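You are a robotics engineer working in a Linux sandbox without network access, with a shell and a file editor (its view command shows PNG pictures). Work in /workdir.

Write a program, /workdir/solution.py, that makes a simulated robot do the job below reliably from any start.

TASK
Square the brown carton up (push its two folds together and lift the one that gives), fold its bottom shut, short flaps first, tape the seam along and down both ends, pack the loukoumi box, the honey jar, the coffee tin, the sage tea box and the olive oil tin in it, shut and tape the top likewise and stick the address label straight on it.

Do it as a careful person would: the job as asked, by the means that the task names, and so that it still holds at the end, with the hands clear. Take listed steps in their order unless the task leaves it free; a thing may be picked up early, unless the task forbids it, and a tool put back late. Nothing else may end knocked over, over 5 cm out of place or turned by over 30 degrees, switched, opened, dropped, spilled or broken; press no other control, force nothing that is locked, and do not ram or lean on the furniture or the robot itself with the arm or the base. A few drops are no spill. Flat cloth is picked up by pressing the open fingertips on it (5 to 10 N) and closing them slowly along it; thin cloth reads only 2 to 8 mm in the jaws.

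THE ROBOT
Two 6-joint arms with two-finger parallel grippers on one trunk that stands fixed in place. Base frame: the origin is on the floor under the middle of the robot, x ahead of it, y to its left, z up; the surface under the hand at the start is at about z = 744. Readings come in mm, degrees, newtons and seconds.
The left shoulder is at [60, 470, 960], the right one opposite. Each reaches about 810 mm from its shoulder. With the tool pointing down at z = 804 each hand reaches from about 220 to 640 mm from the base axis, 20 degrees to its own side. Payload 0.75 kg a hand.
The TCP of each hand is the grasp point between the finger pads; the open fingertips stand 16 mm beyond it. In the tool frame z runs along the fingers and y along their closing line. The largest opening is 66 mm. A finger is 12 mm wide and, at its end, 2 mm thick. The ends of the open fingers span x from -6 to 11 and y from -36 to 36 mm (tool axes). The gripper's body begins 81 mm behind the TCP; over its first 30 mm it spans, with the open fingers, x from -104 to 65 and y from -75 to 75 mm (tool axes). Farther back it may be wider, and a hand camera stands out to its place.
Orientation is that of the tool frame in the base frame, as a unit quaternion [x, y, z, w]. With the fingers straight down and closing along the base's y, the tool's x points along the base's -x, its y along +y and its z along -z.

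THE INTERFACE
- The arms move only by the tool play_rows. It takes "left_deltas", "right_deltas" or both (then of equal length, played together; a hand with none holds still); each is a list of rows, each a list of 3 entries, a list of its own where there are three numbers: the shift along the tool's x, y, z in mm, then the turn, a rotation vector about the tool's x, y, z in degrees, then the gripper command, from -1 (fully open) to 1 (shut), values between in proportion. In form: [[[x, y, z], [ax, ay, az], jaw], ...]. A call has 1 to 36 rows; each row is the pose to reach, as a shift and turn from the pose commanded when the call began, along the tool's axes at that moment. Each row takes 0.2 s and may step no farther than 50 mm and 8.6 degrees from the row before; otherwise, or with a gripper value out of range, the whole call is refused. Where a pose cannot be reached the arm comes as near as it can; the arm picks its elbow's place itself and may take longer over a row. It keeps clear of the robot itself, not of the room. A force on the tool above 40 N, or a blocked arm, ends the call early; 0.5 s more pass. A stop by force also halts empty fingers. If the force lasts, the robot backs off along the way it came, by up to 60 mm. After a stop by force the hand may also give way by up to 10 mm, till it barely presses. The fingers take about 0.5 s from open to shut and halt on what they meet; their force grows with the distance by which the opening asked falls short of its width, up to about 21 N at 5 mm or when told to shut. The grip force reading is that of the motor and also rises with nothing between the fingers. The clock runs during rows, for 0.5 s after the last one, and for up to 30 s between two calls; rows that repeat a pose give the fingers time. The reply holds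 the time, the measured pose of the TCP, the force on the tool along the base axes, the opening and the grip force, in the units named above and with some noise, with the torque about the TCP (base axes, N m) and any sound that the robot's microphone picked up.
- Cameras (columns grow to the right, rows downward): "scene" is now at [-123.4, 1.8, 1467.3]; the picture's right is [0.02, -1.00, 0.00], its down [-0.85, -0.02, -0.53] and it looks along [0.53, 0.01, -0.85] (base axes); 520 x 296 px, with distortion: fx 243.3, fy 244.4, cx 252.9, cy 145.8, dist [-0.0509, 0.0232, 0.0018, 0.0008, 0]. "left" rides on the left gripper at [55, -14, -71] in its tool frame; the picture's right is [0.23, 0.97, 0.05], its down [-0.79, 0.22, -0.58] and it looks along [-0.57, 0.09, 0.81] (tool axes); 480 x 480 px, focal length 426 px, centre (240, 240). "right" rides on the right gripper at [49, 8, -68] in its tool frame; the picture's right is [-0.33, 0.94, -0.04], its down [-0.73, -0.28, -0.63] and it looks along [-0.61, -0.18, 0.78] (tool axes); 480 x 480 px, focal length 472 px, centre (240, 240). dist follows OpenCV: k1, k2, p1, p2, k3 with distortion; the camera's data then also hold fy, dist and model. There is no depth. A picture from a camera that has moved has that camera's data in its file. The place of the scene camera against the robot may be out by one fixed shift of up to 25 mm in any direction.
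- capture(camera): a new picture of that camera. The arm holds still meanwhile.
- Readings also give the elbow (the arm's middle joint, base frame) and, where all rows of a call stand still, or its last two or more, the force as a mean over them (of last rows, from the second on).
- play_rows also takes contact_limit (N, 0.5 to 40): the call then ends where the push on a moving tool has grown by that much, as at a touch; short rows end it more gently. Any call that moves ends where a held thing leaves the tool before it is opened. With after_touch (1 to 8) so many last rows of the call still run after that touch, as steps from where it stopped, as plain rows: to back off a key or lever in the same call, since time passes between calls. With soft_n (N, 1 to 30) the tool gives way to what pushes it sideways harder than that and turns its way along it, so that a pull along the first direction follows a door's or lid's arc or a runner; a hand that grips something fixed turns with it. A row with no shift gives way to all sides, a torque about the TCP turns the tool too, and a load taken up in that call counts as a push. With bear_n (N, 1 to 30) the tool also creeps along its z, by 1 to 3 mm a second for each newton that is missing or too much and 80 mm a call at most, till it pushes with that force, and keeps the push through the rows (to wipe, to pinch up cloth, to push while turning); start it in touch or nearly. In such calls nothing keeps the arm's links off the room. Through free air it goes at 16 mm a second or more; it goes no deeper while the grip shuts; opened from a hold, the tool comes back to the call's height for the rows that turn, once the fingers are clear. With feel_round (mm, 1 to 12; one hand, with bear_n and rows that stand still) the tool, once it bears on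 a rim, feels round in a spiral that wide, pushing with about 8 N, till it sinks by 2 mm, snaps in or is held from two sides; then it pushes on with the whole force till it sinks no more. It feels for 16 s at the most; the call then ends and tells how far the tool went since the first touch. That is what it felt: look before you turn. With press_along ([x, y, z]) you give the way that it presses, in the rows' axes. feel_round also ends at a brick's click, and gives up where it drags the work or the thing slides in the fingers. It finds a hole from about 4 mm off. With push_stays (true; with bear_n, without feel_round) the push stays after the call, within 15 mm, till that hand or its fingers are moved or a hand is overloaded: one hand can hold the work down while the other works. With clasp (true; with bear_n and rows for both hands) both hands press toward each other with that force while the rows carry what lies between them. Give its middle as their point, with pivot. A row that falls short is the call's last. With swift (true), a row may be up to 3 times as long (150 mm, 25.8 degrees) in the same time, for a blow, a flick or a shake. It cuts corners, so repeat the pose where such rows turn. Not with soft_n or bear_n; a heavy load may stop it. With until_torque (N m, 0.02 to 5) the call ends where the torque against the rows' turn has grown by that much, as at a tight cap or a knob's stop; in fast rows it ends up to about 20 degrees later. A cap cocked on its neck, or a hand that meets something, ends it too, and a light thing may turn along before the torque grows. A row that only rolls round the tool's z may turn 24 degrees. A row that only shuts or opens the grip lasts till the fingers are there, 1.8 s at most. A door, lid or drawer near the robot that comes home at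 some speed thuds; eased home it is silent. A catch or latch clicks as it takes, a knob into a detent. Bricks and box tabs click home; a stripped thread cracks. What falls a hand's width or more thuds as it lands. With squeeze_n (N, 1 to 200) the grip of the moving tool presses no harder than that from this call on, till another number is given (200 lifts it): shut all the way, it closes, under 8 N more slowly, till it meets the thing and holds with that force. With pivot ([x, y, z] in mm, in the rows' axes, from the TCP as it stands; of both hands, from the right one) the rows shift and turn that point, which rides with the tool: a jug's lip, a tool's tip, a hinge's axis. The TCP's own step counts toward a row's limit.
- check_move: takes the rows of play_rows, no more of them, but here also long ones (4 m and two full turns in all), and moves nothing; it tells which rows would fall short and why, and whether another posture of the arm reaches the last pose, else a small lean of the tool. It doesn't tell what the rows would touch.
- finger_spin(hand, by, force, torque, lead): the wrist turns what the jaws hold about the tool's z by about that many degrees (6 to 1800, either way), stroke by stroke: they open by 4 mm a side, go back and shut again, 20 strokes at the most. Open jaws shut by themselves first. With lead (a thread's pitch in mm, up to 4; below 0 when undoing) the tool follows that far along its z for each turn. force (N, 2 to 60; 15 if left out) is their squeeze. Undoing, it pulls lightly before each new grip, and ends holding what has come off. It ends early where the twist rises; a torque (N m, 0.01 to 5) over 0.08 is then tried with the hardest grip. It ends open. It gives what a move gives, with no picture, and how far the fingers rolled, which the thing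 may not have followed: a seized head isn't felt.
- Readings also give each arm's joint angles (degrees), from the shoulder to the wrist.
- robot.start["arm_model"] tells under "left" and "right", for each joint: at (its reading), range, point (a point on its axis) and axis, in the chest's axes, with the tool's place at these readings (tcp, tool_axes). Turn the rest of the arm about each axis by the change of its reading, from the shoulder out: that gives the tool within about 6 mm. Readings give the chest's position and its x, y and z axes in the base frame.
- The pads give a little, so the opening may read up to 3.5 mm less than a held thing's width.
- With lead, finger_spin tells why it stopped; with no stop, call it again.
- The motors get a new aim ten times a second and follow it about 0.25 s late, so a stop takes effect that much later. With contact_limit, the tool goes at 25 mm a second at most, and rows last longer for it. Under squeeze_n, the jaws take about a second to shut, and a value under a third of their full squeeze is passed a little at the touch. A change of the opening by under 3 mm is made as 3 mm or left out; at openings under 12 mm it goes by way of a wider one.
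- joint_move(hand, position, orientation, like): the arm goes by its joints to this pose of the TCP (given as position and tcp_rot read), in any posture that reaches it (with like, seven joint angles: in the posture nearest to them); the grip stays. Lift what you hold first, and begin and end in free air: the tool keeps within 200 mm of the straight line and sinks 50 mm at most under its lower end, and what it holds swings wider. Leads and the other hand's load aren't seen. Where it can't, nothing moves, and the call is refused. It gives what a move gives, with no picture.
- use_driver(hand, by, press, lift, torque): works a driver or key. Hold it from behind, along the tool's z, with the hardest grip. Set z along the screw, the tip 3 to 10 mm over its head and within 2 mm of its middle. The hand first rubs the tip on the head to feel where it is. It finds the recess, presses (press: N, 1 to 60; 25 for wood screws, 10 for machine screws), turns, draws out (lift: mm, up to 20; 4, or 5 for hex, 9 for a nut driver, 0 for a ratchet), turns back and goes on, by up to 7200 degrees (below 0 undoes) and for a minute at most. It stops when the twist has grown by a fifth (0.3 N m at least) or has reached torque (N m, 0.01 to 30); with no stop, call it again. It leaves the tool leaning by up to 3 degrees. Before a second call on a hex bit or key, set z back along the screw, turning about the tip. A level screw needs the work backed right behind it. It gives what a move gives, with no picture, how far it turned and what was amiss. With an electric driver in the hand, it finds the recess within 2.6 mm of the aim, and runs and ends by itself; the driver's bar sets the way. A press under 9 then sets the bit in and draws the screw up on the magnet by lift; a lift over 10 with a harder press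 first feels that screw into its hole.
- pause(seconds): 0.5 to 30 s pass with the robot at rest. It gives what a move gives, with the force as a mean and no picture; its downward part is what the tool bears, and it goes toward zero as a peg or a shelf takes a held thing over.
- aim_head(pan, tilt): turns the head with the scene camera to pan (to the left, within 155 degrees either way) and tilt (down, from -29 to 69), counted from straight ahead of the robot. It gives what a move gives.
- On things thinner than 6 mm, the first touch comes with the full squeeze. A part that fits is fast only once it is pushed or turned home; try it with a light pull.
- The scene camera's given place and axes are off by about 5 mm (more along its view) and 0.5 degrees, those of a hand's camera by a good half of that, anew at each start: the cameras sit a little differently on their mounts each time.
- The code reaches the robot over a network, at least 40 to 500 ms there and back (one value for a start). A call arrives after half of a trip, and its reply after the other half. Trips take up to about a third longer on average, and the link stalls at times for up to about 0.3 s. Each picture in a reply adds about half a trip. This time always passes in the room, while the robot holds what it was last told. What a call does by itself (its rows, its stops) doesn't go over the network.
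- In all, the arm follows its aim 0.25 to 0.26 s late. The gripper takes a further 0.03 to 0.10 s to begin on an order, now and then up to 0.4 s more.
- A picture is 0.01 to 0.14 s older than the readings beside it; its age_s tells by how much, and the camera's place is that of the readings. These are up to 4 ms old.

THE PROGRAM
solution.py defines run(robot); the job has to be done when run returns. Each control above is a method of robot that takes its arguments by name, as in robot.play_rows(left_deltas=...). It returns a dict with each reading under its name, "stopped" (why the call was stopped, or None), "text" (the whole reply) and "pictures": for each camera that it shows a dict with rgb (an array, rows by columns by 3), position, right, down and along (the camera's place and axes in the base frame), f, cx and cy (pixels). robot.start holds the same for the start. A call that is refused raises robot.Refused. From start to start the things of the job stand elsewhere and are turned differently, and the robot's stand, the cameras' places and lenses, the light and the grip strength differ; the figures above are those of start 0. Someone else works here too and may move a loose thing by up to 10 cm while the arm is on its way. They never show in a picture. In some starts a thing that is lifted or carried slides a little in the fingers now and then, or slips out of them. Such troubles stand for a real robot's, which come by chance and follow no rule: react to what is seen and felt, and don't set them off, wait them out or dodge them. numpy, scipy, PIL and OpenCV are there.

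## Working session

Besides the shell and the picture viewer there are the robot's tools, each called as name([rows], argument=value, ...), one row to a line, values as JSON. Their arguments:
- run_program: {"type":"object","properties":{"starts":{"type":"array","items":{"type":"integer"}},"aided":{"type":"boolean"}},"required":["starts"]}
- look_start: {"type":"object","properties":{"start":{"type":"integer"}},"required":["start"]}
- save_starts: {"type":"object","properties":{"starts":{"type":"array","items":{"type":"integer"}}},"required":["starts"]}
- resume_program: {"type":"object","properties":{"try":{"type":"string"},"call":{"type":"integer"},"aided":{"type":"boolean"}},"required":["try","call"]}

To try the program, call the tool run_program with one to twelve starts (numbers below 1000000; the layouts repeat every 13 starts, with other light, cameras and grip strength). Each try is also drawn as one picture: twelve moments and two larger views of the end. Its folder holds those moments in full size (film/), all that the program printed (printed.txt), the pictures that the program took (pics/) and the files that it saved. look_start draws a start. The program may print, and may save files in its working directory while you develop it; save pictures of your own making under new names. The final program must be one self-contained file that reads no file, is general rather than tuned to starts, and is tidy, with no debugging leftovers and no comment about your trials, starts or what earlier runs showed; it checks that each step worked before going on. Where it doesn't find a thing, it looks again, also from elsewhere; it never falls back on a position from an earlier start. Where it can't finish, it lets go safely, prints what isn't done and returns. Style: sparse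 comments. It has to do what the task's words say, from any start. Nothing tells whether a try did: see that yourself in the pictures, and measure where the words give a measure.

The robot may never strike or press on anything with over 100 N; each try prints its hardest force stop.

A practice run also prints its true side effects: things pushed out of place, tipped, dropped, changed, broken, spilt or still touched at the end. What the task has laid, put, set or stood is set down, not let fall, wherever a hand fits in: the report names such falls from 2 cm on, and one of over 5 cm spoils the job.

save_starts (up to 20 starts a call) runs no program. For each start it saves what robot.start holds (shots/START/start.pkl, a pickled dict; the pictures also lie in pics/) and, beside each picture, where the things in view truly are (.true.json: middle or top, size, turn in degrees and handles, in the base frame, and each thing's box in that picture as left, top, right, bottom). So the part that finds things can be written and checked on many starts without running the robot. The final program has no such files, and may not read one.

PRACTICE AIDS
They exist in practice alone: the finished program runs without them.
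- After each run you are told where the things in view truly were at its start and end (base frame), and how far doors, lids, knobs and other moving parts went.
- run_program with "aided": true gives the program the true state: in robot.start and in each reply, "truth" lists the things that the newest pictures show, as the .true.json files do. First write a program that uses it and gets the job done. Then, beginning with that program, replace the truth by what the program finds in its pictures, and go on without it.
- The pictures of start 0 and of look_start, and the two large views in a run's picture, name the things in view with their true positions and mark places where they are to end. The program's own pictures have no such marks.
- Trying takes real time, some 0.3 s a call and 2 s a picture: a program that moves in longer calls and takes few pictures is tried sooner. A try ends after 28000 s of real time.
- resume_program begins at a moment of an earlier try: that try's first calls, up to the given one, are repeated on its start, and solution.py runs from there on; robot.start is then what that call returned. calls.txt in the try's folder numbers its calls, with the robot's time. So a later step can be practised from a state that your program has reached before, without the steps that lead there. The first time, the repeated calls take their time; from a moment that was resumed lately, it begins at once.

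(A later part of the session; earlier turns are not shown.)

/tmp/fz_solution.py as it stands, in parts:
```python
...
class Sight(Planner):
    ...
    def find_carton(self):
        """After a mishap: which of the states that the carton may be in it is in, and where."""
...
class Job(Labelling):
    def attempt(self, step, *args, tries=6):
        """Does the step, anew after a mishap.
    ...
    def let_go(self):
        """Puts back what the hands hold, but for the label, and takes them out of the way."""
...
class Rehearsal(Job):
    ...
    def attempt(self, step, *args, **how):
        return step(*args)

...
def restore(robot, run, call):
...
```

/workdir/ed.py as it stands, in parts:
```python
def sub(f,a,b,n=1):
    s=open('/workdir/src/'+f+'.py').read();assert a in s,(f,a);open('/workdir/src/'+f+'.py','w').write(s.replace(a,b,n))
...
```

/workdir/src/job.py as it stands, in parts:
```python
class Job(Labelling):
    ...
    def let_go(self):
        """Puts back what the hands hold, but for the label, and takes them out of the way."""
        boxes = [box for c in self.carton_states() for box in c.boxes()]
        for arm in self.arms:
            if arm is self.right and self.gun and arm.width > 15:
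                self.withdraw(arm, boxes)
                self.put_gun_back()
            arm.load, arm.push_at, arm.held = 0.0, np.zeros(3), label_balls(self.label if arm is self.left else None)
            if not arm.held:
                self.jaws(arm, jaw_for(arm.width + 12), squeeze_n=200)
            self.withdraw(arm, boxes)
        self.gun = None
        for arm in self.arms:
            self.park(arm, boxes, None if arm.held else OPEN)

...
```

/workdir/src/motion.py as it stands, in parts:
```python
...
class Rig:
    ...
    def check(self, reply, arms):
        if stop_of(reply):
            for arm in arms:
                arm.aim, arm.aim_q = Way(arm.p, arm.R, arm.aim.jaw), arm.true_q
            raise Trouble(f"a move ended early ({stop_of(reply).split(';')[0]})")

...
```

View /workdir/v/a.png

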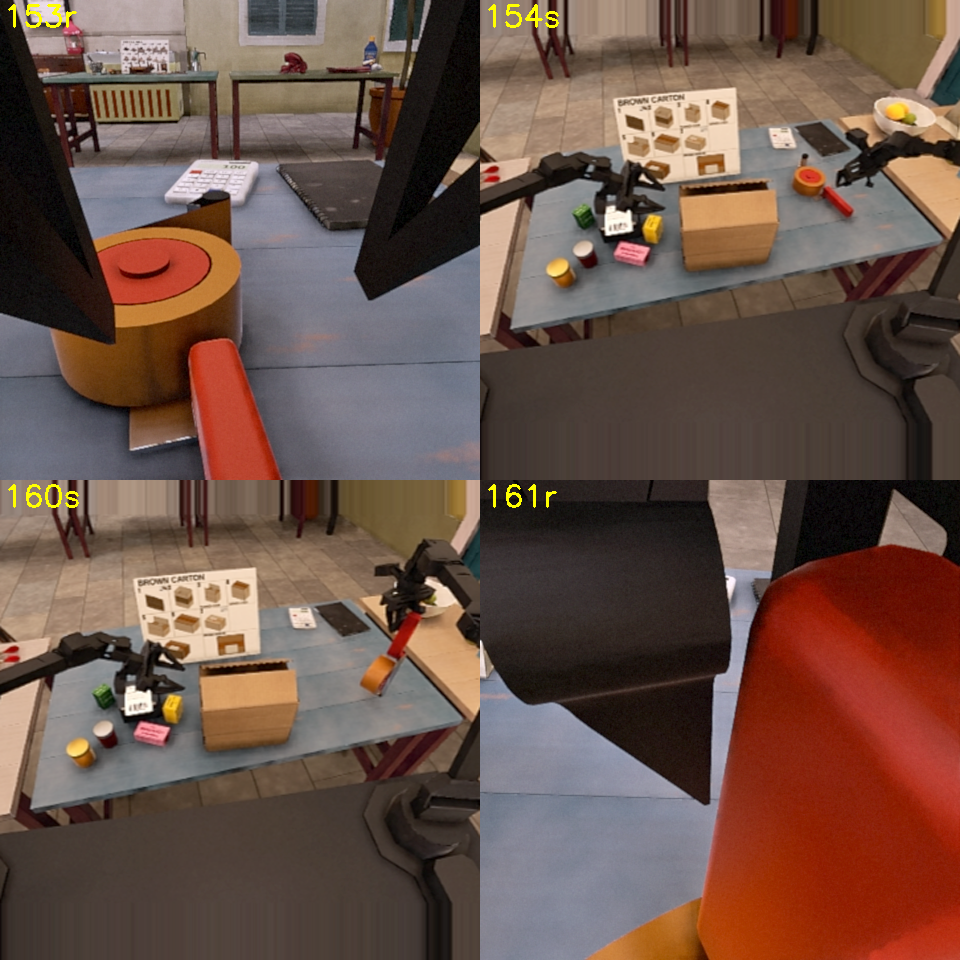

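```bash
cd /workdir && grep -n -i "gun\|table" runs/119_start197/log.txt | head -8 | cut -c1-250; grep -n "def after_gun" -A8 src/dev.py | cut -c1-260; grep -n "def after_survey" -A10 src/dev.py | cut -c1-260;  grep -n "def after_confirm" -A8 src/dev.py | cut -c1-260; sed -n '/def survey/,/def see_carton/p' src/sight.py
```

```text
105:   dbg table 65 29 20 15 13 13 13 51 40 19 3 0 3 3
220:   T 151 red tape gun 641 -548 779  0.88/37 None
233:161   TROUBLE see_gun the tape gun is not in the hand as expected
235:161   PRINT Once more, as the tape gun is not in the hand as expected.
260:== 175 seek red tape gun 545s
285:191   TROUBLE seek the red tape gun is not to be seen
286:   T 191 red tape gun None  0.00/88 0.40/100 None
287:191   PRINT Once more, as the red tape gun is not to be seen.
98:def after_gun(g, r):
99-    t = true_roller(g); log("   G", DEV["n"], ff(g.gun[0] + g.gun[1] @ ROLLER), ms(), t is not None and "true " + ff(t))
100-def spy(g):
101-    if DRY or not TRUTH or not SPY: return
102-    g.look(); k = true_carton(g.carton); s = tell(k); t = fresh().get(GUN)
103-    if g.gun and k and t:
104-        cc, h = mine(t['centre']), mine(t['handles'][0]); a, n = k.R[:, 0], k.R[:, 2]
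105-        r = rot(n, -18.3) @ unit(cc - h) * 236.5 + h - k.middle - 64.5 * Z; u = rot(n, -10) @ unit(cc - h)
106-        s += ' roller s %.0f z %.0f o %.0f lean %.0f' % (r @ a, r[2], r @ n, np.degrees(np.arctan2(-u @ a, -u[2])))
81:def after_survey(g, r):
82-    k = [k for k in g.things if k in TRUTH]
83-    if len(k) > 2:
84-        m, w = np.array([TRUTH[n]["centre"] for n in k]), np.array([g.things[n].p for n in k])
85-        R = turn_z(logm(Rotation.align_vectors((w - w.mean(0)) * [1, 1, 0], (m - m.mean(0)) * [1, 1, 0])[0].as_matrix())[2])
86-        DEV["off"] = R, w.mean(0) - R @ m.mean(0); log("   found", len(k), "off", ff((w - m).mean(0)), "worst", ff(np.abs(w - m @ R.T - DEV["off"][1]).max(0)), "C", diff(g.carton, true_carton(g.carton, TRUTH)))
87-def after_carton(g, r, *a): log("   C", DEV["n"], tell(g.carton), ms(), "err", diff(g.carton, true_carton(g.carton)))
88-def after_thing(g, r, name):
89-    t = fresh().get(name); log("   T", DEV["n"], name, r and ff(r.p), r and r.toppled and "toppled %s y%.0f" % (ff(r.size), r.yaw) or "", ms(), t and r and "err " + ff(r.p - mine(t["centre"])) + " tilt %s" % t["tilt"])
90-def after_confirm(g, r, arm, th, *a):
91-    t = fresh().get(th.name); log("   conf", DEV["n"], r is not None and ff(r), ms(), t and "true " + ff(mine(t["centre"]) - th.p))
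90:def after_confirm(g, r, arm, th, *a):
91-    t = fresh().get(th.name); log("   conf", DEV["n"], r is not None and ff(r), ms(), t and "true " + ff(mine(t["centre"]) - th.p))
92-def true_roller(g):
93-    t = fresh().get(GUN)
94-    if not t: return None
95-    R = g.right; c, h = R.R.T @ (mine(t['centre']) - R.p), R.R.T @ (mine(t['handles'][0]) - R.p)
96-    u = unit((c - h) * [1, 0, 1]); G = np.column_stack([u, Y, np.cross(u, Y)])
97-    return h - G @ vec(-96, -16.5, 29) + G @ ROLLER
98-def after_gun(g, r):
    def survey(self):
        views = self.tour()
        found = adjust(views[:-1], feature_tracks(views[:-1]))
        expect(found, "the hand cameras show too little to calibrate the arms")
        self.cameras = Cameras(*found)
        self.cameras.place(views)
        self.take_stock(views)
        for arm in self.arms:
            arm.trim = self.cameras.x[self.cameras.columns(arm.name)]
            self.jump(arm, arm.aim.p, arm.aim.R, arm.solve(arm.aim.p, arm.aim.R, arm.aim_q))

    def take_stock(self, views):
        """Finds the table's colour and all things, and trues the cameras on them."""
        middle = grid(range(330, 720, 8), range(-620, 380, 8), [self.table])
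        self.tints = {hand: table_tint([v for v in views if v.hand == hand], middle) for hand in (*SIDE, None)}
        for v in views:
            balance(v, *self.tints[v.hand])
        flat = find(carton_model(Carton((400, -150, self.table + BOARD), turn_z(-90), 2.7), 0.1, height=10), views[::2],
                    range(-160, 200, 20), range(-140, 160, 20), range(-40, 41, 8), reaches=(35, 25, 18, 12, 8, 5))
        fit([flat], views, (30, 20, 12, 8), self.cameras)
        expect(flat.match > 0.3, "the carton is not to be seen")
        self.table = flat.carton(flat.x).p[2] - BOARD
        rest = without(views, flat.shape(flat.x))
        models = [self.search(name, rest) for name in (GUN, LABEL, *GOODS)]
        models = [m for m in models if m.match > 0.35]
        fit([flat, *models], views, (8, 5, 4, 3), self.cameras)
        self.carton = flat.carton(flat.x)
        self.table = self.carton.p[2] - BOARD
        leaflet = find(leaflet_model(self.table), rest, range(560, 1060, 20), range(-500, 200, 20), range(-24, 25, 12),
                       reaches=(80, 60, 45, 30, 18, 12, 8))
        R = turn_z(leaflet.x[2]) @ turn_y(29)
        self.room = {"leaflet": [Box(vec(*leaflet.x[:2], self.table) + R @ vec(60, 0, 151), R, (140, 450, 320))]}
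        for m in models:
            self.note(m.thing(m.x))
        self.map_table(views)
        return flat, leaflet, models  # DEV

    def search(self, name, views, fallen=False):
        """Looks for a thing wherever such a thing may be; with fallen, also for it lying on its side."""
        def model(size, toppled=False):
            thing = Thing(name, (0, 0, self.table + (75.5 if name == LABEL else size[2] / 2)), 0, size, toppled)
            return thing_model(thing, 0.001 if name in self.things else 0.06)

        size = {GUN: (307, 125, 58), LABEL: (76, 114, 0.2)}.get(name) or GOODS[name][0]
        a, b, h = size = self.things[name].upright().size if name in self.things else size
        if name == GUN:
            return find(model(size), views, range(230, 780, 16), range(-780, -330, 16),
                        turns=range(-84, 109, 12), spins=range(-60, 61, 20))
        if name == LABEL:
            return find(model(size), views, range(350, 800, 10), range(-120, 400, 10), range(-135, -44, 15))
        area = views, range(200, 800, 8), range(-260, 520, 8)
        found = [find(model(size), *area, spins=range(0, 180, 180 if a == b else 30))]
        if fallen and found[0].match < 0.75:
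            found += [find(model(side, h > a), *area, spins=range(0, 180, 30))
                      for side in ({(h, a, b), (h, b, a)} if h > a else [(a, h, b)])]
        return max(found, key=lambda m: m.match + 0.08 * (m is found[0]))

    def note(self, thing):
        R = turn_z(thing.yaw)
        self.things[thing.name], self.room[thing.name] = thing, [thing.box()]
        if thing.name == GUN:
            self.room[GUN] = [Box(thing.p + R @ vec(*at, 0), R, size) for at, size in GUN_BLOCKS]
        if thing.name == LABEL:
            self.room["feeder"] = [Box(thing.p + R @ vec(0, 25.5, -38.5), R, (120, 118, 74))]
        return thing

    def map_table(self, views):
        """Notes the places at which there is no table, or something unknown on it."""
        xs, ys = range(100, 1000, 10), range(-1000, 800, 10)
        places = grid(xs, ys, [self.table])
        seen = np.array([pick(v.free, v.project(places)) * (1 if v.hand else 2) for v in views])
        blue = np.array([pick(painted(v, ("table",)), v.project(places)) for v in views])
        bare = ((seen * blue).sum(0) > 0.4 * seen.sum(0) + 0.1).reshape(len(xs), -1).astype(np.uint8)
        _, parts, stats, _ = cv2.connectedComponentsWithStats(cv2.morphologyEx(bare, cv2.MORPH_OPEN, np.ones((4, 4))))
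        large = 1 + np.flatnonzero(stats[1:, 4] > 0.25 * stats[1:, 4].max())
        top = cv2.fillConvexPoly(0 * bare, cv2.convexHull(cv2.findNonZero(np.isin(parts, large).astype(np.uint8))), 1)
        known = (distance(places, self.obstacles() + self.carton.boxes()) < 60).reshape(bare.shape)
        strange = cv2.morphologyEx(((bare == 0) & ~known).astype(np.uint8), cv2.MORPH_OPEN, np.ones((3, 3)))
        self.clutter = places[((top == 0) | (strange > 0)).ravel(), :2]

    def table_at(self, p):
        return np.linalg.norm(self.clutter - p[:2], axis=1).min() - 5

    def room_at(self, p):
        return min(self.table_at(p), distance(p, self.obstacles()))

    def glance(self, target, radius):
        """Pictures from the head and from each hand that faces the target."""
        views = [self.look()]
        for arm in self.arms:
            to = (target - arm.p) @ arm.R - arm.mount[0]
            if unit(to) @ arm.mount[1][:, 2] > cosd(24 + np.degrees(np.arctan2(radius, norm(to)))):
                views.append(self.look(arm))
        return views

    def others(self, name=None):
        """The shapes of what stands on the table, but for one thing."""
        models = [thing_model(thing) for key, thing in self.things.items() if key != name and key in self.room]
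        return [part for m in models for part in m.shape(m.x)]

    def see_carton(self, opening=1.5):
```

```bash
cd /workdir && for d in runs/119_* runs/115_* runs/112_*; do echo "$(basename $d) $(grep -E '^ *G ' $d/log.txt | awk '{printf "%s/%s/%s(%s) ", $3,$4,$5,$6}' | cut -c1-170)"; done
```

```text
119_start160 27/-36/238(0.78/173) 26/-36/236(0.59/193) 28/-36/232(0.74/171) 24/-36/232(0.71/185) 29/-36/234(0.74/179) 23/-36/233(0.59/183) 28/-36/234(0.77/174) 24/-36/233(0.70/180) 
119_start188 24/-36/229(0.79/185) 22/-36/229(0.72/209) 20/-36/230(0.79/181) 23/-36/231(0.72/211) 19/-36/230(0.85/181) 18/-36/229(0.66/203) 18/-36/231(0.79/180) 16/-36/231(0.64/202) 
119_start193 -12/-36/234(0.78/183) -6/-36/231(0.63/207) -5/-36/234(0.76/180) -1/-36/233(0.63/214) -5/-36/234(0.78/181) -1/-36/233(0.59/205) -7/-36/233(0.76/182) -2/-36/232(0.70/202) 
119_start195 17/-36/235(0.66/182) 18/-36/233(0.65/214) 28/-36/236(0.68/184) 27/-36/235(0.75/219) 13/-36/235(0.68/187) 10/-36/233(0.68/205) 16/-36/237(0.64/185) 16/-36/240(0.71/201) 
119_start196 4/-36/234(0.75/164) 11/-36/230(0.57/180) 9/-36/231(0.70/160) 13/-36/227(0.57/170) 1/-36/235(0.69/163) 4/-36/233(0.72/177) 3/-36/231(0.74/159) 10/-36/228(0.66/173) 
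119_start197 50/-36/231(0.05/160) 
119_start198 0/-36/231(0.53/137) -16/-36/233(0.71/162) 1/-36/231(0.51/142) -11/-36/233(0.70/163) 5/-36/233(0.53/141) -8/-36/234(0.76/154) -1/-36/232(0.56/140) -15/-36/234(0.78/153) 
119_start199 2/-36/236(0.68/174) 3/-36/233(0.47/193) 4/-36/236(0.66/174) 4/-36/234(0.44/187) 5/-36/236(0.72/170) 0/-36/235(0.57/182) 3/-36/235(0.70/171) 0/-36/234(0.59/187) 
115_start186 -3/-36/235(0.68/184) 0/-36/232(0.59/219) 0/-36/237(0.66/187) 3/-36/234(0.58/215) -1/-36/236(0.74/171) 0/-36/239(0.53/192) -7/-36/237(0.75/186) -5/-36/235(0.46/204) 
115_start187 33/-36/233(0.76/186) 28/-36/236(0.72/205) 43/-36/231(0.77/193) 39/-36/233(0.67/207) 25/-36/236(0.81/187) 20/-36/238(0.57/205) 28/-36/234(0.78/187) 26/-36/236(0.77/180) 
115_start188 
115_start189 22/-36/234(0.56/197) 29/-36/230(0.52/211) 19/-36/232(0.61/189) 31/-36/227(0.55/205) 20/-36/234(0.66/182) 21/-36/231(0.54/192) 18/-36/233(0.67/195) 21/-36/230(0.52/192) 
115_start190 9/-36/230(0.83/193) 6/-36/229(0.73/224) 7/-36/231(0.78/199) 5/-36/229(0.74/229) 10/-36/231(0.74/193) 9/-36/229(0.74/214) 7/-36/231(0.79/197) 8/-36/230(0.70/217) 
115_start191 23/-36/235(0.36/215) 20/-36/234(0.64/230) 27/-36/234(0.57/169) 27/-36/233(0.66/188) 6/-36/235(0.58/188) 7/-36/234(0.67/181) 3/-36/236(0.58/193) 2/-36/237(0.70/188) 
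115_start192 3/-36/236(0.85/153) 0/-36/238(0.70/175) 2/-36/236(0.90/148) -2/-36/238(0.75/172) 4/-36/235(0.82/151) -1/-36/237(0.71/167) 2/-36/235(0.91/145) -2/-36/236(0.78/168) 
115_start194 18/-36/232(0.47/129) 11/-36/236(0.61/160) 16/-36/234(0.47/128) 8/-36/239(0.50/161) 18/-36/232(0.50/133) 18/-36/234(0.53/151) 17/-36/235(0.50/137) 11/-36/238(0.50/149) 
112_start171 19/-36/229(0.78/172) 14/-36/228(0.71/191) 18/-36/229(0.73/173) 13/-36/228(0.65/195) 16/-36/229(0.76/171) 12/-36/229(0.69/185) 21/-36/230(0.82/171) 20/-36/229(0.75/186) 
112_start176 -22/-36/226(0.51/187) -37/-36/221(0.69/173) -22/-36/226(0.50/192) -35/-36/222(0.67/177) -21/-36/225(0.50/193) -30/-36/228(0.73/183) -14/-36/226(0.53/195) -25/-36/226(0.63
112_start178 15/-36/229(0.52/194) 15/-36/229(0.73/198) 17/-36/228(0.53/189) 18/-36/228(0.83/199) 
112_start180 29/-36/229(0.64/151) 35/-36/226(0.51/172) 28/-36/231(0.73/163) 35/-36/228(0.58/177) 28/-36/233(0.67/162) 36/-36/230(0.61/172) 28/-36/229(0.65/159) 34/-36/226(0.58/176) 
112_start182 11/-36/233(0.57/124) 7/-36/231(0.51/149) 13/-36/234(0.57/126) 10/-36/230(0.59/142) 10/-36/234(0.55/134) 3/-36/229(0.54/133) 10/-36/235(0.57/132) 9/-36/231(0.56/132) 
112_start183 -11/-36/233(0.85/174) -5/-36/228(0.56/208) -23/-36/226(0.83/171) -19/-36/222(0.74/196) -11/-36/232(0.84/175) -5/-36/228(0.68/199) -27/-36/222(0.82/167) -24/-36/220(0.71/1
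112_start184 25/-36/230(0.73/179) 24/-36/229(0.76/207) 33/-36/231(0.80/185) 32/-36/231(0.85/214) 22/-36/233(0.84/182) 24/-36/232(0.68/194) 26/-36/232(0.81/186) 25/-36/232(0.80/197) 
112_start185 29/-36/229(0.45/122) 29/-36/234(0.60/166) 26/-36/229(0.42/124) 24/-36/229(0.59/164) 27/-36/229(0.40/112) 28/-36/236(0.61/146) 35/-36/228(0.53/136) 27/-36/230(0.59/147) 
```

```bash
cd /workdir && for d in runs/119_* runs/115_* runs/112_*; do echo "$(basename $d) $(grep -m1 found $d/log.txt | cut -c1-70| tr -s ' ') | $(grep -m1 'T .* red tape' $d/log.txt| tr -s ' ' | cut -d' ' -f7-10) | $(grep -m1 -A6 'T .* red tape' $d/log.txt | grep conf| tr -s ' ')"; done; grep -E "^15[5-9] " runs/119_start197/log.txt; sed -n 155,165p runs/119_start197/calls.txt | cut -c1-200
```

```text
119_start160  found 7 off 3 3 3 worst 1 1 1 C (-1 0 0) y-0.1 o0 H[0 0 0 0] | 407 -599 762 0.89/111 |  conf 147 0 0 0 0.77/219 true 0 0 0
119_start188  found 7 off 6 3 3 worst 0 0 2 C (-1 1 1) y-0.1 o0 H[0 nan 0 0] | 417 -582 764 0.86/108 |  conf 155 0 0 0 0.76/235 true 0 0 -2
119_start193  found 7 off -4 0 1 worst 0 1 2 C (-1 0 1) y-0.2 o0 H[0 0 0 0] | 616 -472 771 0.76/48 |  conf 197 -1 0 0 0.73/200 true 0 1 -2
119_start195  found 7 off 5 -3 1 worst 1 1 1 C (-1 0 -1) y-0.3 o0 H[0 0 0 0] | 621 -590 772 0.90/102 |  conf 147 -2 0 0 0.74/213 true 0 -1 1
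119_start196  found 7 off -2 1 -1 worst 1 1 1 C (-1 0 0) y-0.1 o0 H[0 0 0 0] | 482 -535 761 0.81/70 |  conf 162 1 0 0 0.71/113 true 0 1 -1
119_start197  found 7 off 6 0 4 worst 1 0 1 C (-1 -1 0) y-0.1 o0 H[0 0 0 0] | 641 -548 779 0.88/37 |  conf 154 0 0 0 0.70/188 true 0 0 -1
119_start198  found 7 off 0 -4 3 worst 1 1 1 C (0 -1 0) y-0.1 o-0 H[0 0 0 0] | 421 -565 773 0.84/78 |  conf 155 0 1 0 0.66/193 true 0 -1 1
119_start199  found 7 off 3 3 3 worst 1 1 1 C (-1 0 0) y-0.1 o0 H[0 0 0 0] | 407 -597 763 0.91/113 |  conf 141 0 0 0 0.66/221 true 0 -1 -1
115_start186  found 7 off 4 4 2 worst 1 1 1 C (-1 -1 0) y-0.1 o0 H[0 0 0 0] | 409 -598 762 0.84/111 |  conf 147 0 1 0 0.62/229 true 0 0 -1
115_start187  found 7 off 0 -3 0 worst 0 1 3 C (-1 0 -1) y-0.2 o-0 H[0 0 0 0] | 530 -577 765 0.86/85 |  conf 155 -1 -1 0 0.75/198 true 0 0 3
115_start188  found 7 off 6 3 3 worst 0 1 2 C (-1 1 1) y-0.1 o0 H[0 nan 0 0] |  | 
115_start189  found 7 off 2 5 3 worst 1 1 1 C (0 -1 0) y0.1 o0 H[0 0 0 0] | 359 -615 773 0.76/117 |  conf 154 -1 0 0 0.55/280 true 0 -1 -1
115_start190  found 7 off 1 0 -1 worst 1 1 1 C (-1 -1 0) y-0.0 o0 H[0 0 0 0] | 356 -631 760 0.78/90 |  conf 154 0 0 0 0.76/265 true 0 -1 0
115_start191  found 7 off 3 1 2 worst 1 1 4 C (-1 0 1) y0.0 o0 H[0 0 0 0] | 435 -572 765 0.86/107 |  conf 162 0 0 0 0.62/205 true 0 -1 -4
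115_start192  found 7 off -1 1 3 worst 0 1 1 C (-1 0 0) y-0.2 o0 H[0 0 0 0] | 575 -521 775 0.86/46 |  conf 157 -2 0 0 0.69/179 true 0 1 0
115_start194  found 7 off 5 0 2 worst 0 1 2 C (-1 0 0) y-0.2 o-0 H[0 0 0 0] | 581 -538 766 0.80/85 |  conf 143 0 -1 0 0.63/198 true 0 -1 2
112_start171  found 7 off 7 2 3 worst 1 1 2 C (-1 -1 1) y-0.0 o0 H[0 0 0 0] | 643 -547 778 0.86/34 |  conf 153 1 0 0 0.58/131 true 0 1 -2
112_start176  found 7 off 3 5 3 worst 1 1 1 C (0 -1 0) y0.0 o0 H[0 0 0 0] | 360 -615 773 0.82/86 |  conf 151 3 1 0 0.67/123 true 0 -1 -1
112_start178  found 7 off 3 3 0 worst 0 1 3 C (0 0 1) y0.1 o0 H[0 0 0 0] | 436 -572 762 0.83/112 |  conf 224 1 1 0 0.45/132 true 0 0 -3
112_start180  found 7 off -4 0 1 worst 1 1 2 C (-1 -1 1) y-0.2 o0 H[0 0 0 0] | 615 -471 771 0.75/50 |  conf 146 0 0 0 0.63/127 true 0 1 -2
112_start182  found 7 off 5 -3 4 worst 1 1 1 C (-1 0 0) y-0.2 o-0 H[0 0 0 0] | 620 -590 776 0.81/64 |  conf 138 -1 0 0 0.55/107 true 0 -1 0
112_start183  found 7 off -2 0 1 worst 0 1 2 C (-1 -1 1) y-0.3 o0 H[0 0 0 0] | 482 -537 764 0.85/103 |  conf 152 1 -1 0 0.61/101 true 0 1 -2
112_start184  found 7 off 7 0 3 worst 1 0 2 C (0 -1 0) y-0.1 o0 H[0 0 0 0] | 642 -548 778 0.78/51 |  conf 153 1 0 0 0.56/132 true 0 0 -2
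112_start185  found 7 off 0 -4 3 worst 0 0 2 C (0 -1 0) y-0.1 o-0 H[0 0 0 0] | 421 -564 772 0.79/110 |  conf 161 1 0 0 0.56/97 true 0 0 2
155 r p [ 563. -590.  823.] e [ 0.1 -1.8  0.7] [-0.1 -0.  -0.3] q [-17.  32.  96.  22.  36. -55.] F [ 1. -0.  5.] w 65.6
156 r p [ 562. -588.  782.] e [-0.3  0.6 -0.3] [ 0.1 -0.2  0.1] q [-17.  37.  97.  27.  30. -61.] F [ 2. -1.  4.] w 65.6
157 r p [ 562. -588.  782.] e [-0.6  0.2 -0.6] [-0.  -0.1 -0. ] q [-17.  37.  97.  27.  30. -61.] F [ 0. -1.  2.] w 21.6
158 r p [ 562. -585.  934.] e [-0.7  2.8 -3.8] [-0.   0.3  0.6] q [-22.  17. 105.  51.  35. -81.] F [12. -5. -7.] w 21.6
159 r p [ 513. -580. 1028.] e [ 0.3  1.6 -0.5] [ 0.2 -0.1  0.3] q [-12.  22.  66.  -3.  93. -32.] F [-14.   2.  -9.] w 11.2
155 392.2 s play_rows
156 393.9 s play_rows
157 396.4 s play_rows
158 401.2 s play_rows
159 404.0 s play_rows
160 404.3 s capture
161 404.8 s capture
162 406.4 s play_rows
163 407.8 s play_rows
164 413.1 s play_rows
165 415.4 s play_rows
```

```bash
cd /workdir && grep -l -E "TROUBLE (take_gun|see_gun|swing_gun|put_gun_back|roll|lay_strip)" runs/*/log.txt | while read f; do grep -E "TROUBLE (take_gun|see_gun|swing_gun|put_gun_back|roll|lay_strip)" $f | grep -v "no room" | head -2| sed "s|^|$(basename $(dirname $f)) |" | tr -s ' ' | cut -c1-170; done | sort -n | tail -22; Q=1 ./lr 115:186 146 175 200 | head -30
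```

```text
085_start4 135 TROUBLE lay_strip out of the right hand's reach
089_start10 172 TROUBLE lay_strip the tape does not lie along the seam and down the end
089_start9 168 TROUBLE see_gun the tape gun is not in the hand as expected
098_start27 189 TROUBLE lay_strip the tape does not lie along the seam and down the end
099_start27 549 TROUBLE lay_strip the red tape gun has moved
099_start27 620 TROUBLE lay_strip the tape does not lie along the seam and down the end
099_start32 532 TROUBLE see_gun the tape gun is not in the hand as expected
101_start51 270 TROUBLE lay_strip the tape does not lie along the seam and down the end
101_start51 330 TROUBLE lay_strip the tape does not lie along the seam and down the end
109_start171 245 TROUBLE lay_strip the red tape gun has moved
109_start174 231 TROUBLE lay_strip the red tape gun has moved
109_start176 194 TROUBLE lay_strip the red tape gun has moved
109_start176 309 TROUBLE lay_strip the red tape gun has moved
112_start180 238 TROUBLE lay_strip the arm was stopped in row 10 (right hand): the held thing left the tool
112_start185 165 TROUBLE lay_strip the arm was stopped in row 12 (right hand): the held thing left the tool
114_start178 563 TROUBLE see_gun the tape gun is not in the hand as expected
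114_start178 591 TROUBLE see_gun the tape gun is not in the hand as expected
115_start186 151 TROUBLE lay_strip the arm was stopped in row 9 (right hand): the held thing left the tool
119_start197 161 TROUBLE see_gun the tape gun is not in the hand as expected
 conf 147 0 1 0 0.62/229 true 0 0 -1
148 r p [325 -628 806] e [-1.5 0.6 -1.7] q [-43 9 143 56 25 -109] F [1 -2 4] w 65.6
149 r p [325 -627 767] e [-1.8 1.9 -0.4] q [-43 17 143 76 22 -130] F [-3 3 4] w 65.6
150 r p [325 -627 766] e [-1.8 1.1 -1.3] q [-43 18 143 76 21 -131] F [-3 1 4] w 21.8
151 !! stopped in row 9 (right hand): the held thing left the tool; the commanded pose is now the measured one 
151 r p [327 -630 840] e [0.7 -0.5 -82.9] q [-49 3 145 67 32 -122] F [1 -1 1] w 0.0
151 TROUBLE lay_strip the arm was stopped in row 9 (right hand): the held thing left the tool
== 151 let_go 410s
152 l p [303 -35 957] e [1.9 -0.1 -1.2] q [67 27 76 -8 54 19] F [3 -7 -4] w 65.9
153 l p [303 -35 957] e [1.9 -0.1 -1 ] q [67 27 76 -8 54 19] F [4 -6 -4] w 65.9
154 r p [329 -631 842] e [1.4 -1.6 1.5] q [-49 3 145 66 33 -122] F [-1 1 -2] w 0.0
155 r p [329 -631 842] e [1.6 -1.7 1.6] q [-49 3 144 66 33 -122] F [-2 1 -2] w 12.2
 chose l 0 of 1 score -0.7 gap 167.2 tilt 0 toward -180 [-2 -17 111 0 85 -2]
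156 l p [330 480 1041] e [0.3 0.5 0.6] q [-3 -17 112 2 85 -6] F [8 -0 1] w 65.9
 chose r 0 of 1 score -1.2 gap 158.2 tilt 0 toward -180 [-2 -17 112 0 85 -2]
157 r p [330 -482 1041] e [-0.4 -2.5 0.6] q [-2 -17 112 -1 86 -6] F [2 0 -4] w 65.9
 chose l 11 of 270 score -6.1 gap 31.4 tilt 78 toward -65 [53 5 116 -33 -23 -160]
158 l p [480 253 1028] e [0.7 1.4 -0.5] q [30 -4 115 -19 20 -99] F [2 -1 4] w 65.9
159 l p [348 19 1056] e [-0.2 0.9 -0.9] q [53 5 117 -30 -24 -165] F [-1 -1 4] w 65.9
 chose r 13 of 270 score -1.4 gap 34.4 tilt 2 toward -6 [21 -16 108 -1 85 -76]
161 r p [326 -372 1053] e [0 0.1 -1.3] q [21 -16 109 -3 86 -80] F [-6 -2 -2] w 65.9
 chose l 0 of 1 score -1.6 gap 167.2 tilt 0 toward -180 [-2 -17 111 0 85 -2]
163 l p [460 362 1021] e [1.4 -1.1 0.2] q [19 -8 113 -11 43 -68] F [3 -2 -4] w 65.9
164 l p [330 480 1040] e [0.1 -0.3 0.5] q [-2 -17 112 2 85 -7] F [1 -1 -7] w 65.9
 chose r 0 of 1 score -0.7 gap 33.0 tilt 0 toward -180 [-2 -17 112 0 85 -2]
165 r p [330 -481 1040] e [-0.2 -1 0.2] q [-2 -17 112 -2 87 -5] F [-0 0 4] w 65.9
 C 166 (391 -174 864) y-93 t0 o90 H[45 83 52 78] 0.77/827 0.78/832 err (0 -1 0) y-0.3 o1 H[0 -5 0 nan]
== 166 lay_strip 444s
== 167 seek red tape gun 445s
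 chose r 1 of 270 score -0.2 gap 94.1 tilt 12 toward 165 [-10 5 112 1 75 19]
```

```bash
cd /workdir && grep -h -B1 -E "held thing left" runs/1[01]*/log.txt | grep -E "TROUBLE" | awk '{$1="";print}' | sed 's/a move ended early//' | sort | uniq -c | sort -rn | cut -c1-120
```

```text
      1  TROUBLE pack the arm was stopped in row 6 (right hand): the held thing left the tool
      1  TROUBLE pack the arm was stopped in row 5 (right hand): the held thing left the tool
      1  TROUBLE lay_strip the arm was stopped in row 9 (right hand): the held thing left the tool
      1  TROUBLE lay_strip the arm was stopped in row 12 (right hand): the held thing left the tool
      1  TROUBLE lay_strip the arm was stopped in row 10 (right hand): the held thing left the tool
      1  TROUBLE fold_flaps  (stopped (right hand): the held thing left the tool)
      1  TROUBLE bring_near the arm was stopped in row 9 (left hand): the held thing left the tool
      1  TROUBLE bring_near the arm was stopped in row 7 (left hand): the held thing left the tool
      1  TROUBLE bring_near the arm was stopped in row 5 (left hand): the held thing left the tool
      1  TROUBLE bring_near  (stopped in row 9 (left hand): the held thing left the tool)
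      1  TROUBLE bring_near  (stopped in row 6 (left hand): the held thing left the tool)
```

```bash
cd /workdir && python3 - <<'E'
from ed import *
sub('job','if arm is self.right and self.gun and arm.width > 15:','if arm is self.right and self.gun and arm.width > 2:')
E
cat e2.py; cat e1.py; sed -n '/^def restore/,/^def /p' src/dev.py | cut -c1-200
```

```text
def main(robot):
    g=restore(robot,'115_start188',94)
    g.let_go();g.find_carton()
    g.attempt(g.square_up)
    return g
def main(robot):
    g=Job(robot);g.survey()
    for f in PH: f(g)
    return g
def restore(robot, run, call):
    d = glob.glob(f"/workdir/runs/{run}")[0]; g = Job.__new__(Job)
    STATES.update({k: v for k, v in pickle.load(open(d + "/states.pkl", "rb")).items() if k <= call})
    v, DEV["off"] = pickle.loads(STATES[call]); vars(g).update(v, robot=robot); DEV["n"] = DEV["moved"] = call
    for a in g.arms:
        if DRY: robot.put(a.name, *a.sent, np.insert(a.q, 2, 0).tolist())
        else: a.read(robot.start)
        if a.sent is None: a.adrift, a.sent = True, a.told
    if "tints" not in v: g.tints = {h: (b, np.zeros(3, np.float32)) for h, b in g.blue.items()}
    TRUTH["x"] = dict(n=-1)
    return g
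print = lambda *a, _p=print, **k: _p(*a, **k) if k else log(DEV["n"], "  PRINT", *a)
def run(robot):
```

```bash
cd /workdir && cat > e2.py <<'E'
def main(robot):
    g=restore(robot,'119_start197',161)
    g.let_go();g.find_carton()
    g.attempt(g.lay_strip)
    return g
E
./mk e2.py
```

```text
(no output)
```

resume_program(try="runs/119_start197", call=161, aided=true)

```text
start 197: the program ran to its end; ended at 412 s after 2 calls; force stops 0; side effects: none; picture: runs/120_start197/film.png
truly, at the start (base frame, mm): brown carton middle [428.0, -194.0, 745.0], turned -77.0 degrees; loukoumi box middle [449.0, 97.0, 759.0], turned 67.0 degrees; brown carton inside top [385.0, -204.0, 827.0], turned -77.0 degrees; honey jar middle [397.0, 288.0, 777.0], turned 61.0 degrees; coffee tin middle [449.0, 226.0, 778.0], turned 116.0 degrees; sage tea box middle [521.0, 30.0, 776.0], turned -22.0 degrees; olive oil tin middle [603.0, 247.0, 778.0], turned -44.0 degrees; address label middle [540.0, 130.0, 819.0], turned -85.0 degrees; brown carton left bottom flap middle [334.0, -175.0, 752.0], turned to 0.0 degrees (shut 90.0, open 0.0); brown carton left wall middle [419.0, -155.0, 752.0], turned to 2.0 degrees (shut 90.0, open 0.0); brown carton front bottom flap middle [339.0, -215.0, 745.0], turned to 0.0 degrees (shut 90.0, open 0.0); brown carton left top flap middle [504.0, -134.0, 752.0], turned to 0.0 degrees (shut 90.0, open 0.0); label feeder middle [566.0, 132.0, 781.0], turned -85.0 degrees; brown carton front top flap middle [517.0, -172.0, 745.0], turned to 0.0 degrees (shut 90.0, open 0.0); brown carton back bottom flap middle [377.0, -370.0, 755.0], turned to 0.0 degrees (shut 90.0, open 0.0); brown carton back wall middle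 [465.0, -349.0, 755.0], turned to 178.0 degrees (shut 90.0, open 0.0)
truly, at the end (base frame, mm): brown carton middle [371.0, -169.0, 875.0], turned -92.0 degrees; loukoumi box middle [449.0, 97.0, 759.0], turned 67.0 degrees; honey jar middle [397.0, 288.0, 777.0], turned 61.0 degrees; coffee tin middle [449.0, 226.0, 778.0], turned 116.0 degrees; sage tea box middle [521.0, 30.0, 776.0], turned -22.0 degrees; olive oil tin middle [603.0, 247.0, 778.0], turned -44.0 degrees; address label middle [540.0, 130.0, 819.0], turned -85.0 degrees; brown carton left wall middle [456.0, -53.0, 875.0], turned to 87.6 degrees (shut 90.0, open 0.0); brown carton left bottom flap middle [454.0, -94.0, 923.0], turned to 88.7 degrees (shut 90.0, open 0.0); red tape gun middle [564.0, -618.0, 773.0], turned 21.0 degrees; brown carton left top flap middle [456.0, -53.0, 788.0], turned to 0.0 degrees (shut 90.0, open 0.0); brown carton front bottom flap middle [401.0, -170.0, 953.0], turned to 47.2 degrees (shut 90.0, open 0.0); brown carton back bottom flap middle [502.0, -180.0, 950.0], turned to 52.9 degrees (shut 90.0, open 0.0); brown carton back wall middle [535.0, -180.0, 875.0], turned to 92.4 degrees (shut 90.0, open 0.0); label feeder middle [566.0, 132.0, 781.0], turned -85.0 degrees; brown carton right bottom flap middle [452.0, -256.0, 923.0], turned to 88.8 degrees (shut 90.0, open 0.0)
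truly, parts that move: brown carton left bottom flap turns from 90 (shut) to 0 (open) degrees: 0 at the start, 0 to 121.8 on the way, 88.7 at the end; brown carton left wall turns from 90 (shut) to 0 (open) degrees: 2 at the start, 2 to 99 on the way, 87.6 at the end; brown carton front bottom flap turns from 90 (shut) to 0 (open) degrees: 0 at the start, -3.6 to 90.3 on the way, 47.2 at the end; brown carton left top flap turns from 90 (shut) to 0 (open) degrees: 0 at the start, 0 to 0 on the way, 0 at the end; brown carton front top flap turns from 90 (shut) to 0 (open) degrees: 0 at the start, 0 to 5.5 on the way, 0.9 at the end; brown carton back bottom flap turns from 90 (shut) to 0 (open) degrees: 0 at the start, -5.4 to 90.3 on the way, 52.9 at the end; brown carton back wall turns from 90 (shut) to 0 (open) degrees: 178 at the start, 81 to 178 on the way, 92.4 at the end; brown carton back top flap turns from 90 (shut) to 0 (open) degrees: 0 at the start, -1 to 4.1 on the way, 1 at the end
```

```bash
cd /workdir && cut -c1-200 runs/120_start197/log.txt | tail
```

```text
== 161 let_go  335s
162 l p [472.  -1. 960.] e [-1.3 -1.1  1. ] [-0.2 -0.1 -0.1] q [35. 39. 67. 60. 57. 96.] F [ 2. -1. -7.] w 65.6
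163   !! stopped in row 21 (right hand): the held thing left the tool; the commanded pose is now the measured one 
163 r p [ 569. -586.  946.] e [1.9 0.5 3.8] [ 0.4 -0.3 -0.3] q [-23.  17. 106.  62.  34. -91.] F [-3.  2. -2.] w 0.0
163   TROUBLE let_go a move ended early (stopped in row 21 (right hand): the held thing left the tool)
FAIL let_go > put_gun_back > move > play > check <run_path>.Trouble: a move ended early (stopped in row 21 (right hand): the held thing left the tool)
```

```bash
cd /workdir && ./lr 119:193 142 149 200; sed -n 144,148p runs/119_start193/calls.txt; ./lr 119:198 366 392 160 | grep -v chose; sed -n 1,200p src/pack.py
```

```text
 dbg still 83 253 2 -1 0
143 r p [398 -223 952] e [1.3 -0.1 1 ] F [-6 -4 2] w 65.5
144 r p [394 -224 926] e [-2.2 -0.2 -2.5] F [-2 -0 15] w 65.1
 spy 145 (471 -145 872) y-91 t0 o88 H[-1 99 90 90] tips -73 -53 40 | 68 -46 -69 F 6 -5 14 | -2 0 15
146 !! stopped in row 20 (right hand): the held thing left the tool; the commanded pose is now the measured one 
147 !! stopped (right hand): the held thing left the tool; the commanded pose is now the measured one 
147 l p [512 -57 934] e [7 3.6 2.4] F [-5 4 2] w 0.0
147 TROUBLE fold_flaps a move ended early (stopped (right hand): the held thing left the tool)
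== 147 let_go 480s
148 l p [513 -58 935] e [0.6 -0.4 0.8] F [6 -2 5] w 0.0
149 l p [512 -59 938] e [0.1 -1.8 4 ] F [-1 -0 5] w 11.1
144 353.6 s play_rows
145 353.8 s capture
146 359.1 s play_rows
147 359.8 s joint_move
148 360.7 s joint_move
366 r p [363 -253 1016] e [-1.1 -1 -0.4] F [11 5 -1] w 54.1
367 r p [365 -251 894] e [1.3 0.8 0.7] F [2 -0 3] w 54.1
368 r p [363 -252 818] e [-1.1 0.4 -0 ] F [1 0 2] w 54.1
369 r p [362 -252 817] e [-1.7 0.2 -0.7] F [-5 -2 3] w 66.0
370 r p [364 -253 1019] e [0.2 -1 1.7] F [1 0 -5] w 66.0
 in lou(75 19) y73 t0 z4 cof(11 -37) y78 t0 z1
 C 372 (403 -243 798) y-88 t0 o91 H[-1 1 1 2] 0.89/218 err (-2 1 0) y-0.0 o1 H[0 1 0 2]
== 372 pack sage tea box 1238s
 T 373 sage tea box 583 54 782 0.73/34 err 0 0 0 tilt 0
== 373 bring_near 1239s
== 373 draw_out 1240s
373 TROUBLE draw_out there is no room for the left hand (-inf mm)
 in lou(75 19) y73 t0 z4 cof(11 -37) y78 t0 z1
== 374 let_go 1242s
375 l p [328 480 1042] e [-1.9 0.5 1.8] F [0 -0 -0] w 65.6
376 r p [364 -253 1019] e [0.3 -1 2.1] F [1 1 -6] w 66.0
377 r p [330 -479 1041] e [0.3 0.7 0.6] F [8 0 4] w 66.0
378 l p [348 -40 1108] e [-0.5 0.1 -3.5] F [-8 9 -3] w 65.6
380 r p [345 -441 1068] e [0.5 -1.1 1.3] F [-8 -1 -4] w 66.0
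382 l p [333 481 1038] e [2.6 0.8 -2.2] F [8 0 1] w 65.6
383 r p [329 -481 1040] e [-1.3 -0.5 0.1] F [8 -0 4] w 66.0
 C 384 (405 -243 798) y-88 t0 o91 H[0 1 3 3] 0.84/586 0.69/629 err (-1 0 0) y0.0 o0 H[1 1 1 nan]
 C 385 (403 -243 798) y-88 t0 o91 H[0 1 3 3] 0.94/220 err (-2 0 0) y0.1 o1 H[1 1 1 nan]
== 385 pack sage tea box 1270s
 T 386 sage tea box 583 54 782 0.73/34 err 0 0 0 tilt 0
== 386 bring_near 1270s
387 r p [580 57 888] e [-3.3 2.4 6.9] F [-12 -13 3] w 66.0
 dbg still 94 140 0 0 0
389 r p [580 53 835] e [-3.2 -1.7 -6.4] F [-3 -7 4] w 66.0
 conf 390 1 -1 0 0.79/94 true 0 0 0
391 r p [585 54 810] e [0.7 0.3 3.5] F [-6 -8 6] w 66.0
392 r p [585 56 809] e [0.9 2.2 3.3] F [-1 -3 2] w 41.8


# ---------------------------------------------------------------- packing

# Each thing's place in the carton (along, across), and the heading, tilt and sideways lean with which the hand fits in.
LAYOUT = {"loukoumi box": (75, 17, 78, 26, 18),
          "honey jar": (-72, -39, 230, 33, 0),
          "coffee tin": (8, -40, 232, 32, 0),
          "sage tea box": (12, 36, 90, 27, 0),
          "olive oil tin": (-57, 37, 123, 27, 0)}


def grip(thing, tilt, toward, lean=0):
    """The way down to a grip near the thing's top; with a lean, the thing is turned into its place on one edge."""
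    flat = turn_z(toward)
    M = rot(flat[:, 0], -lean)
    middle = thing.p + (np.abs(M @ flat)[2] - Z) @ thing.size / 2 * Z
    way = Way(middle + (thing.size[2] / 2 - 5 - 0.0022 * tilt ** 2) * M[:, 2], M @ leaning(tilt, toward))
    beside = Way(way.p + flat @ vec(-0.7 * lean, lean, 0), turn_z(-1.1 * lean) @ way.R)
    return [back(beside, 0, 75), back(beside, 0, 35 - 1.6 * lean), way]


def carrying(thing, there, tilt, start, turn, height, lean=0):
    """The path that takes a thing there, with its foot at this height between."""
    take, put = grip(thing, tilt, start), grip(there, tilt, start + turn, lean)
    a, b = take[-1].p, put[0].p
    level = a[2] + height - thing.p[2] + thing.size[2] / 2
    over = [Way(vec(*(a + t * (b - a))[:2], level), grip(there, tilt, start + t * turn, t * t * lean)[0].R)
            for t in np.linspace(0, 1, 7)]
    return take + over + put


def righting(thing, there, start, turn, tilt, roll):
    """The path that takes a toppled thing whose top is toward the heading start, and stands it there."""
    def way(t, up):
        M = turn_z(start + t * turn) @ turn_y(-90 * t)
        return Way(thing.p + t * (there.p - thing.p) + up * Z + M @ vec(12, 0, max(0, 25 - thing.size[2] / 2)),
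                   M @ leaning(tilt, 180, roll))

    over = [way(t, 105) for t in np.linspace(0, 1, 7)]
    return [way(0, up) for up in (90, 58, 0)] + over + [way(1, up) for up in (75, 35, 1)]


class Packing(Handling):
    def carry(self, arm, thing, plan, width, gape, release):
        (ways, q), boxes = plan, self.carton.boxes() + [thing.box()]
        self.park(self.other(arm), boxes)
        self.travel(arm, q[0], boxes, jaw_for(gape))
        self.check_carton()
        self.move(arm, ways[1], step=10, free=True)
        off = self.confirm(arm, thing)
        self.moved.add(thing.name)
        ways = [Way(w.p + off, w.R) for w in ways[:3]] + ways[3:]
        self.move(arm, back(ways[2], 0, 25), ways[2], step=9)
        self.grasp(arm, thing.name, width, 8, 10 if "box" in thing.name else 15)
        try:
            self.move(arm, *ways[3:-3], step=20, free=True)
            self.move(arm, ways[-3], step=12, free=True)
            self.move(arm, *ways[-2:], step=9)
            expect(arm.width > width - 9, f"the {thing.name} has slipped out")
            expect(arm.p[2] < arm.aim.p[2] + 14, f"the {thing.name} does not go down")
        except Trouble:
            if arm.width > width - 9:
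                k = min(range(3, len(ways) - 3), key=lambda k: norm(ways[k].p - arm.p))
                self.move(arm, *ways[k:1:-1], step=12)
            raise
        self.jaws(arm, jaw_for(release), squeeze_n=200)
        self.move(arm, back(ways[-1], 0, 35), ways[-3], ways[-4], step=14)

    def berth(self, thing):
        """The thing at its place in the carton, and the hand's tilt, heading and lean there."""
        c, (s, n, toward, tilt, lean) = self.carton, LAYOUT[thing.name]
        changes = grid((-4, 0, 4), (-8, -4, 0, 4, 8), (-8, -4, 0, 4, 8))
        floor = vec(*c.middle[:2], self.table + 6 + thing.size[2] / 2)
        kinds = [(thing.at(floor + c.R @ vec(s, 0, n + a), 0), tilt + d, c.yaw + toward + b, lean)
                 for a, b, d in changes]
        options = [[back(grip(*kind)[0], 0, up) for up in range(85, -76, -32)] for kind in kinds]
        ways, _ = self.choose(self.right, options, c.boxes(), min(66, thing.size[1] + 20),
                              np.abs(changes) @ [0.4, 0.1, 0.1] * (1 + lean / 3), room=8, least=-8, mate=False)
        return kinds[options.index(ways)]

    def plan_packing(self, thing, there, tilt, toward, lean):
        options = [carrying(thing, there, tilt, start, (toward - start) % 360 - around, self.table + 205, lean)
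                   for start in thing.yaw + np.arange(0, 360, 20 if thing.round else 180) for around in (0, 360)]
        return self.choose(self.right, options, [self.carton.boxes()] * 9 + [[]] * 4, 66, mate=False, room=8, least=3)

    def handovers(self, thing, berth):
        """Free places within both hands' reach from which the right hand can pack this thing."""
        spots, places = [], []
        for x, y in product(range(240, 560, 25), range(-150, 180, 25)):
            p = vec(x, y, thing.p[2] - 1)
            room = min(self.room_at(p), distance(p, self.carton.boxes()) - 45) - thing.size[0] / 2
            if room > 8:
                spots.append((max(norm(p - shoulder(hand)) for hand in SIDE) - 2 * min(room, 45), *p))
        for (cost, *p), yaw in product(sorted(spots)[:40], range(0, 180, 180 if thing.round else 20)):
            with suppress(Trouble):
                self.plan_packing(thing.at(p, yaw), *berth)
                places.append((thing.at(p, yaw), 0.03 * cost - self.rating[0]))
            if len(places) > (8 if thing.round else 30):
                break
        return places

    def draw_out(self, thing):
        """Takes a hemmed-in thing by one end and draws it along the table into the open."""
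        arm, boxes, box = self.left, self.carton.boxes(), thing.box()
        rim, u = np.vstack([box.rim(), box.rim() + 50 * Z]), box.R[:, 0]

        def room(shift):
            gaps = [distance(rim + t * shift, self.obstacles() + boxes).min() for t in np.linspace(0, 1, 6)]
            return min(gaps[-1], self.table_at(box.p + shift) - 30) * (min(gaps) >= min(gaps[0] - 1, 8))

        shift = max((far * turn_z(a)[:, 0] for a in range(0, 360, 15) for far in (20, 35, 50)), key=room)
        kinds, options = grid((0, 15, 30, 45), (0, 180), (-.7, -.4, .4, .7), (0, -12, 12), (0, -.55, .55)), []
        for tilt, turn, end, lean, aside in kinds:
            way = grip(thing, tilt, thing.yaw + turn)[2]
            off = box.R @ vec(end * box.half[0], aside * (33 - box.half[1]), 0)
            options.append([Way(way.p + off + t * shift + up * Z, rot(u, lean) @ way.R)
                            for t, up in ((0, 75), (0, 50), (0, 25), (0, 0), (1, 2), (1, 75))])
        ways, q = self.choose(arm, options, boxes, 66, np.abs(kinds) @ [0.02, 0, 3, 0.2, 3],
                              room=8, least=-1.5, mate=False)
        self.park(self.right, boxes)
        self.travel(arm, q[0], boxes + [box], OPEN)
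        self.check_thing(thing.name)
        self.move(arm, ways[2], step=10, free=True)
        self.move(arm, ways[3], step=8)
        self.grasp(arm, thing.name, thing.size[1], 8, 6)
        self.move(arm, ways[4], step=6)
        self.jaws(arm, OPEN, squeeze_n=200)
        self.move(arm, ways[5])
        self.things[thing.name] = thing.at(thing.p + shift, thing.yaw)
        self.confirm(arm, self.things[thing.name], 99)
        self.park(arm, boxes + [self.things[thing.name].box()])

    def bring_near(self, thing, berth):
        boxes, places, plans = self.carton.boxes(), self.handovers(thing, berth), []
        expect(places, f"there is no place from which to pack the {thing.name}")
        sides = [0] if thing.round or thing.size[0] > 60 else [0, 90]
        for arm, tilt, side, play in product(self.arms, (12, 28, 42, 56, 70), sides, (26, 11)):
            width = thing.size[0 if side else 1]
            gape = min(width + play, 66)
            skews = [0] if thing.round or gape < width + 20 else [0, -20, 20]
            starts = list(product(thing.yaw + side + np.arange(0, 360, 15 if thing.round else 180), skews))
            ends = [(there, there.yaw + side + k, cost) for there, cost in places
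                    for k in range(0, 360, 30 if thing.round else 180)]
            with suppress(Trouble):
                takes = [grip(thing, tilt, start + skew) for start, skew in starts]
                costs = np.array([0.4 * abs(skew) for _, skew in starts])
                start = sum(starts[takes.index(self.choose(arm, takes, boxes, gape, costs, 10, 1, False)[0])])
                merit = self.rating[0] - 0.1 * tilt + 0.3 * (gape - width)
                if all(merit > plan[0] for plan in plans):
                    paths = [carrying(thing, there, tilt, start, wrap(end - start), self.table + 100)
                             for there, end, _ in ends]
                    plan = self.choose(arm, paths, boxes, gape, np.array([e[2] for e in ends]), 10, 1, False)
                    plans.append((merit + self.rating[0], arm, plan, ends[paths.index(plan[0])][0], width, gape))
        if not plans:
            expect(not thing.round, f"there is no way to fetch the {thing.name}")
            return self.draw_out(thing)
        _, arm, plan, there, width, gape = max(plans, key=lambda p: p[0])
        self.carry(arm, thing, plan, width, gape, gape)
        self.moved.discard(self.note(there.at(there.p + Z, there.yaw)).name)
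        self.park(self.left, boxes)

    def stand_again(self, thing, berth):
        boxes, side, plans = self.carton.boxes(), 90 * (thing.size[1] > thing.size[2]), []
        ends = [(there, there.yaw + side + k, cost) for there, cost in self.handovers(thing.upright(), berth)
                for k in range(0, 360, 30 if there.round else 180)]
        for arm, flip, tilt, roll in product(self.arms, (0, 180), (24, 34, 44, 54), (0, 180)):
            start = thing.yaw + flip
            paths = [righting(thing, there, start, wrap(end - start), tilt, roll) for there, end, _ in ends]
            with suppress(Trouble):
                plan = self.choose(arm, paths, boxes, 66, np.array([e[2] for e in ends]), 10, -3, False)
                merit = self.rating[0] - flip * (thing.name in CYLINDERS)
                plans.append((merit, arm, plan, ends[paths.index(plan[0])][0]))
        if not plans:
            return self.draw_out(thing)
        _, arm, plan, there = max(plans, key=lambda p: p[0])
        self.carry(arm, thing, plan, thing.size[1], 66, 66)
        self.note(there.at(there.p + Z, there.yaw))

    def pack(self, name):
        for _ in range(5):
            thing = self.see_thing(name)
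            del self.room[name]
            berth, plan = self.berth(thing.upright()), None
            if thing.toppled:
                self.stand_again(thing, berth)
                continue
            with suppress(Trouble):
                plan = self.plan_packing(thing, *berth)
            if plan:
                return self.carry(self.right, thing, plan, thing.size[1], 66, thing.size[1] + 12)
            self.bring_near(thing, berth)
        raise Trouble(f"there is no way to pack the {name}")
```

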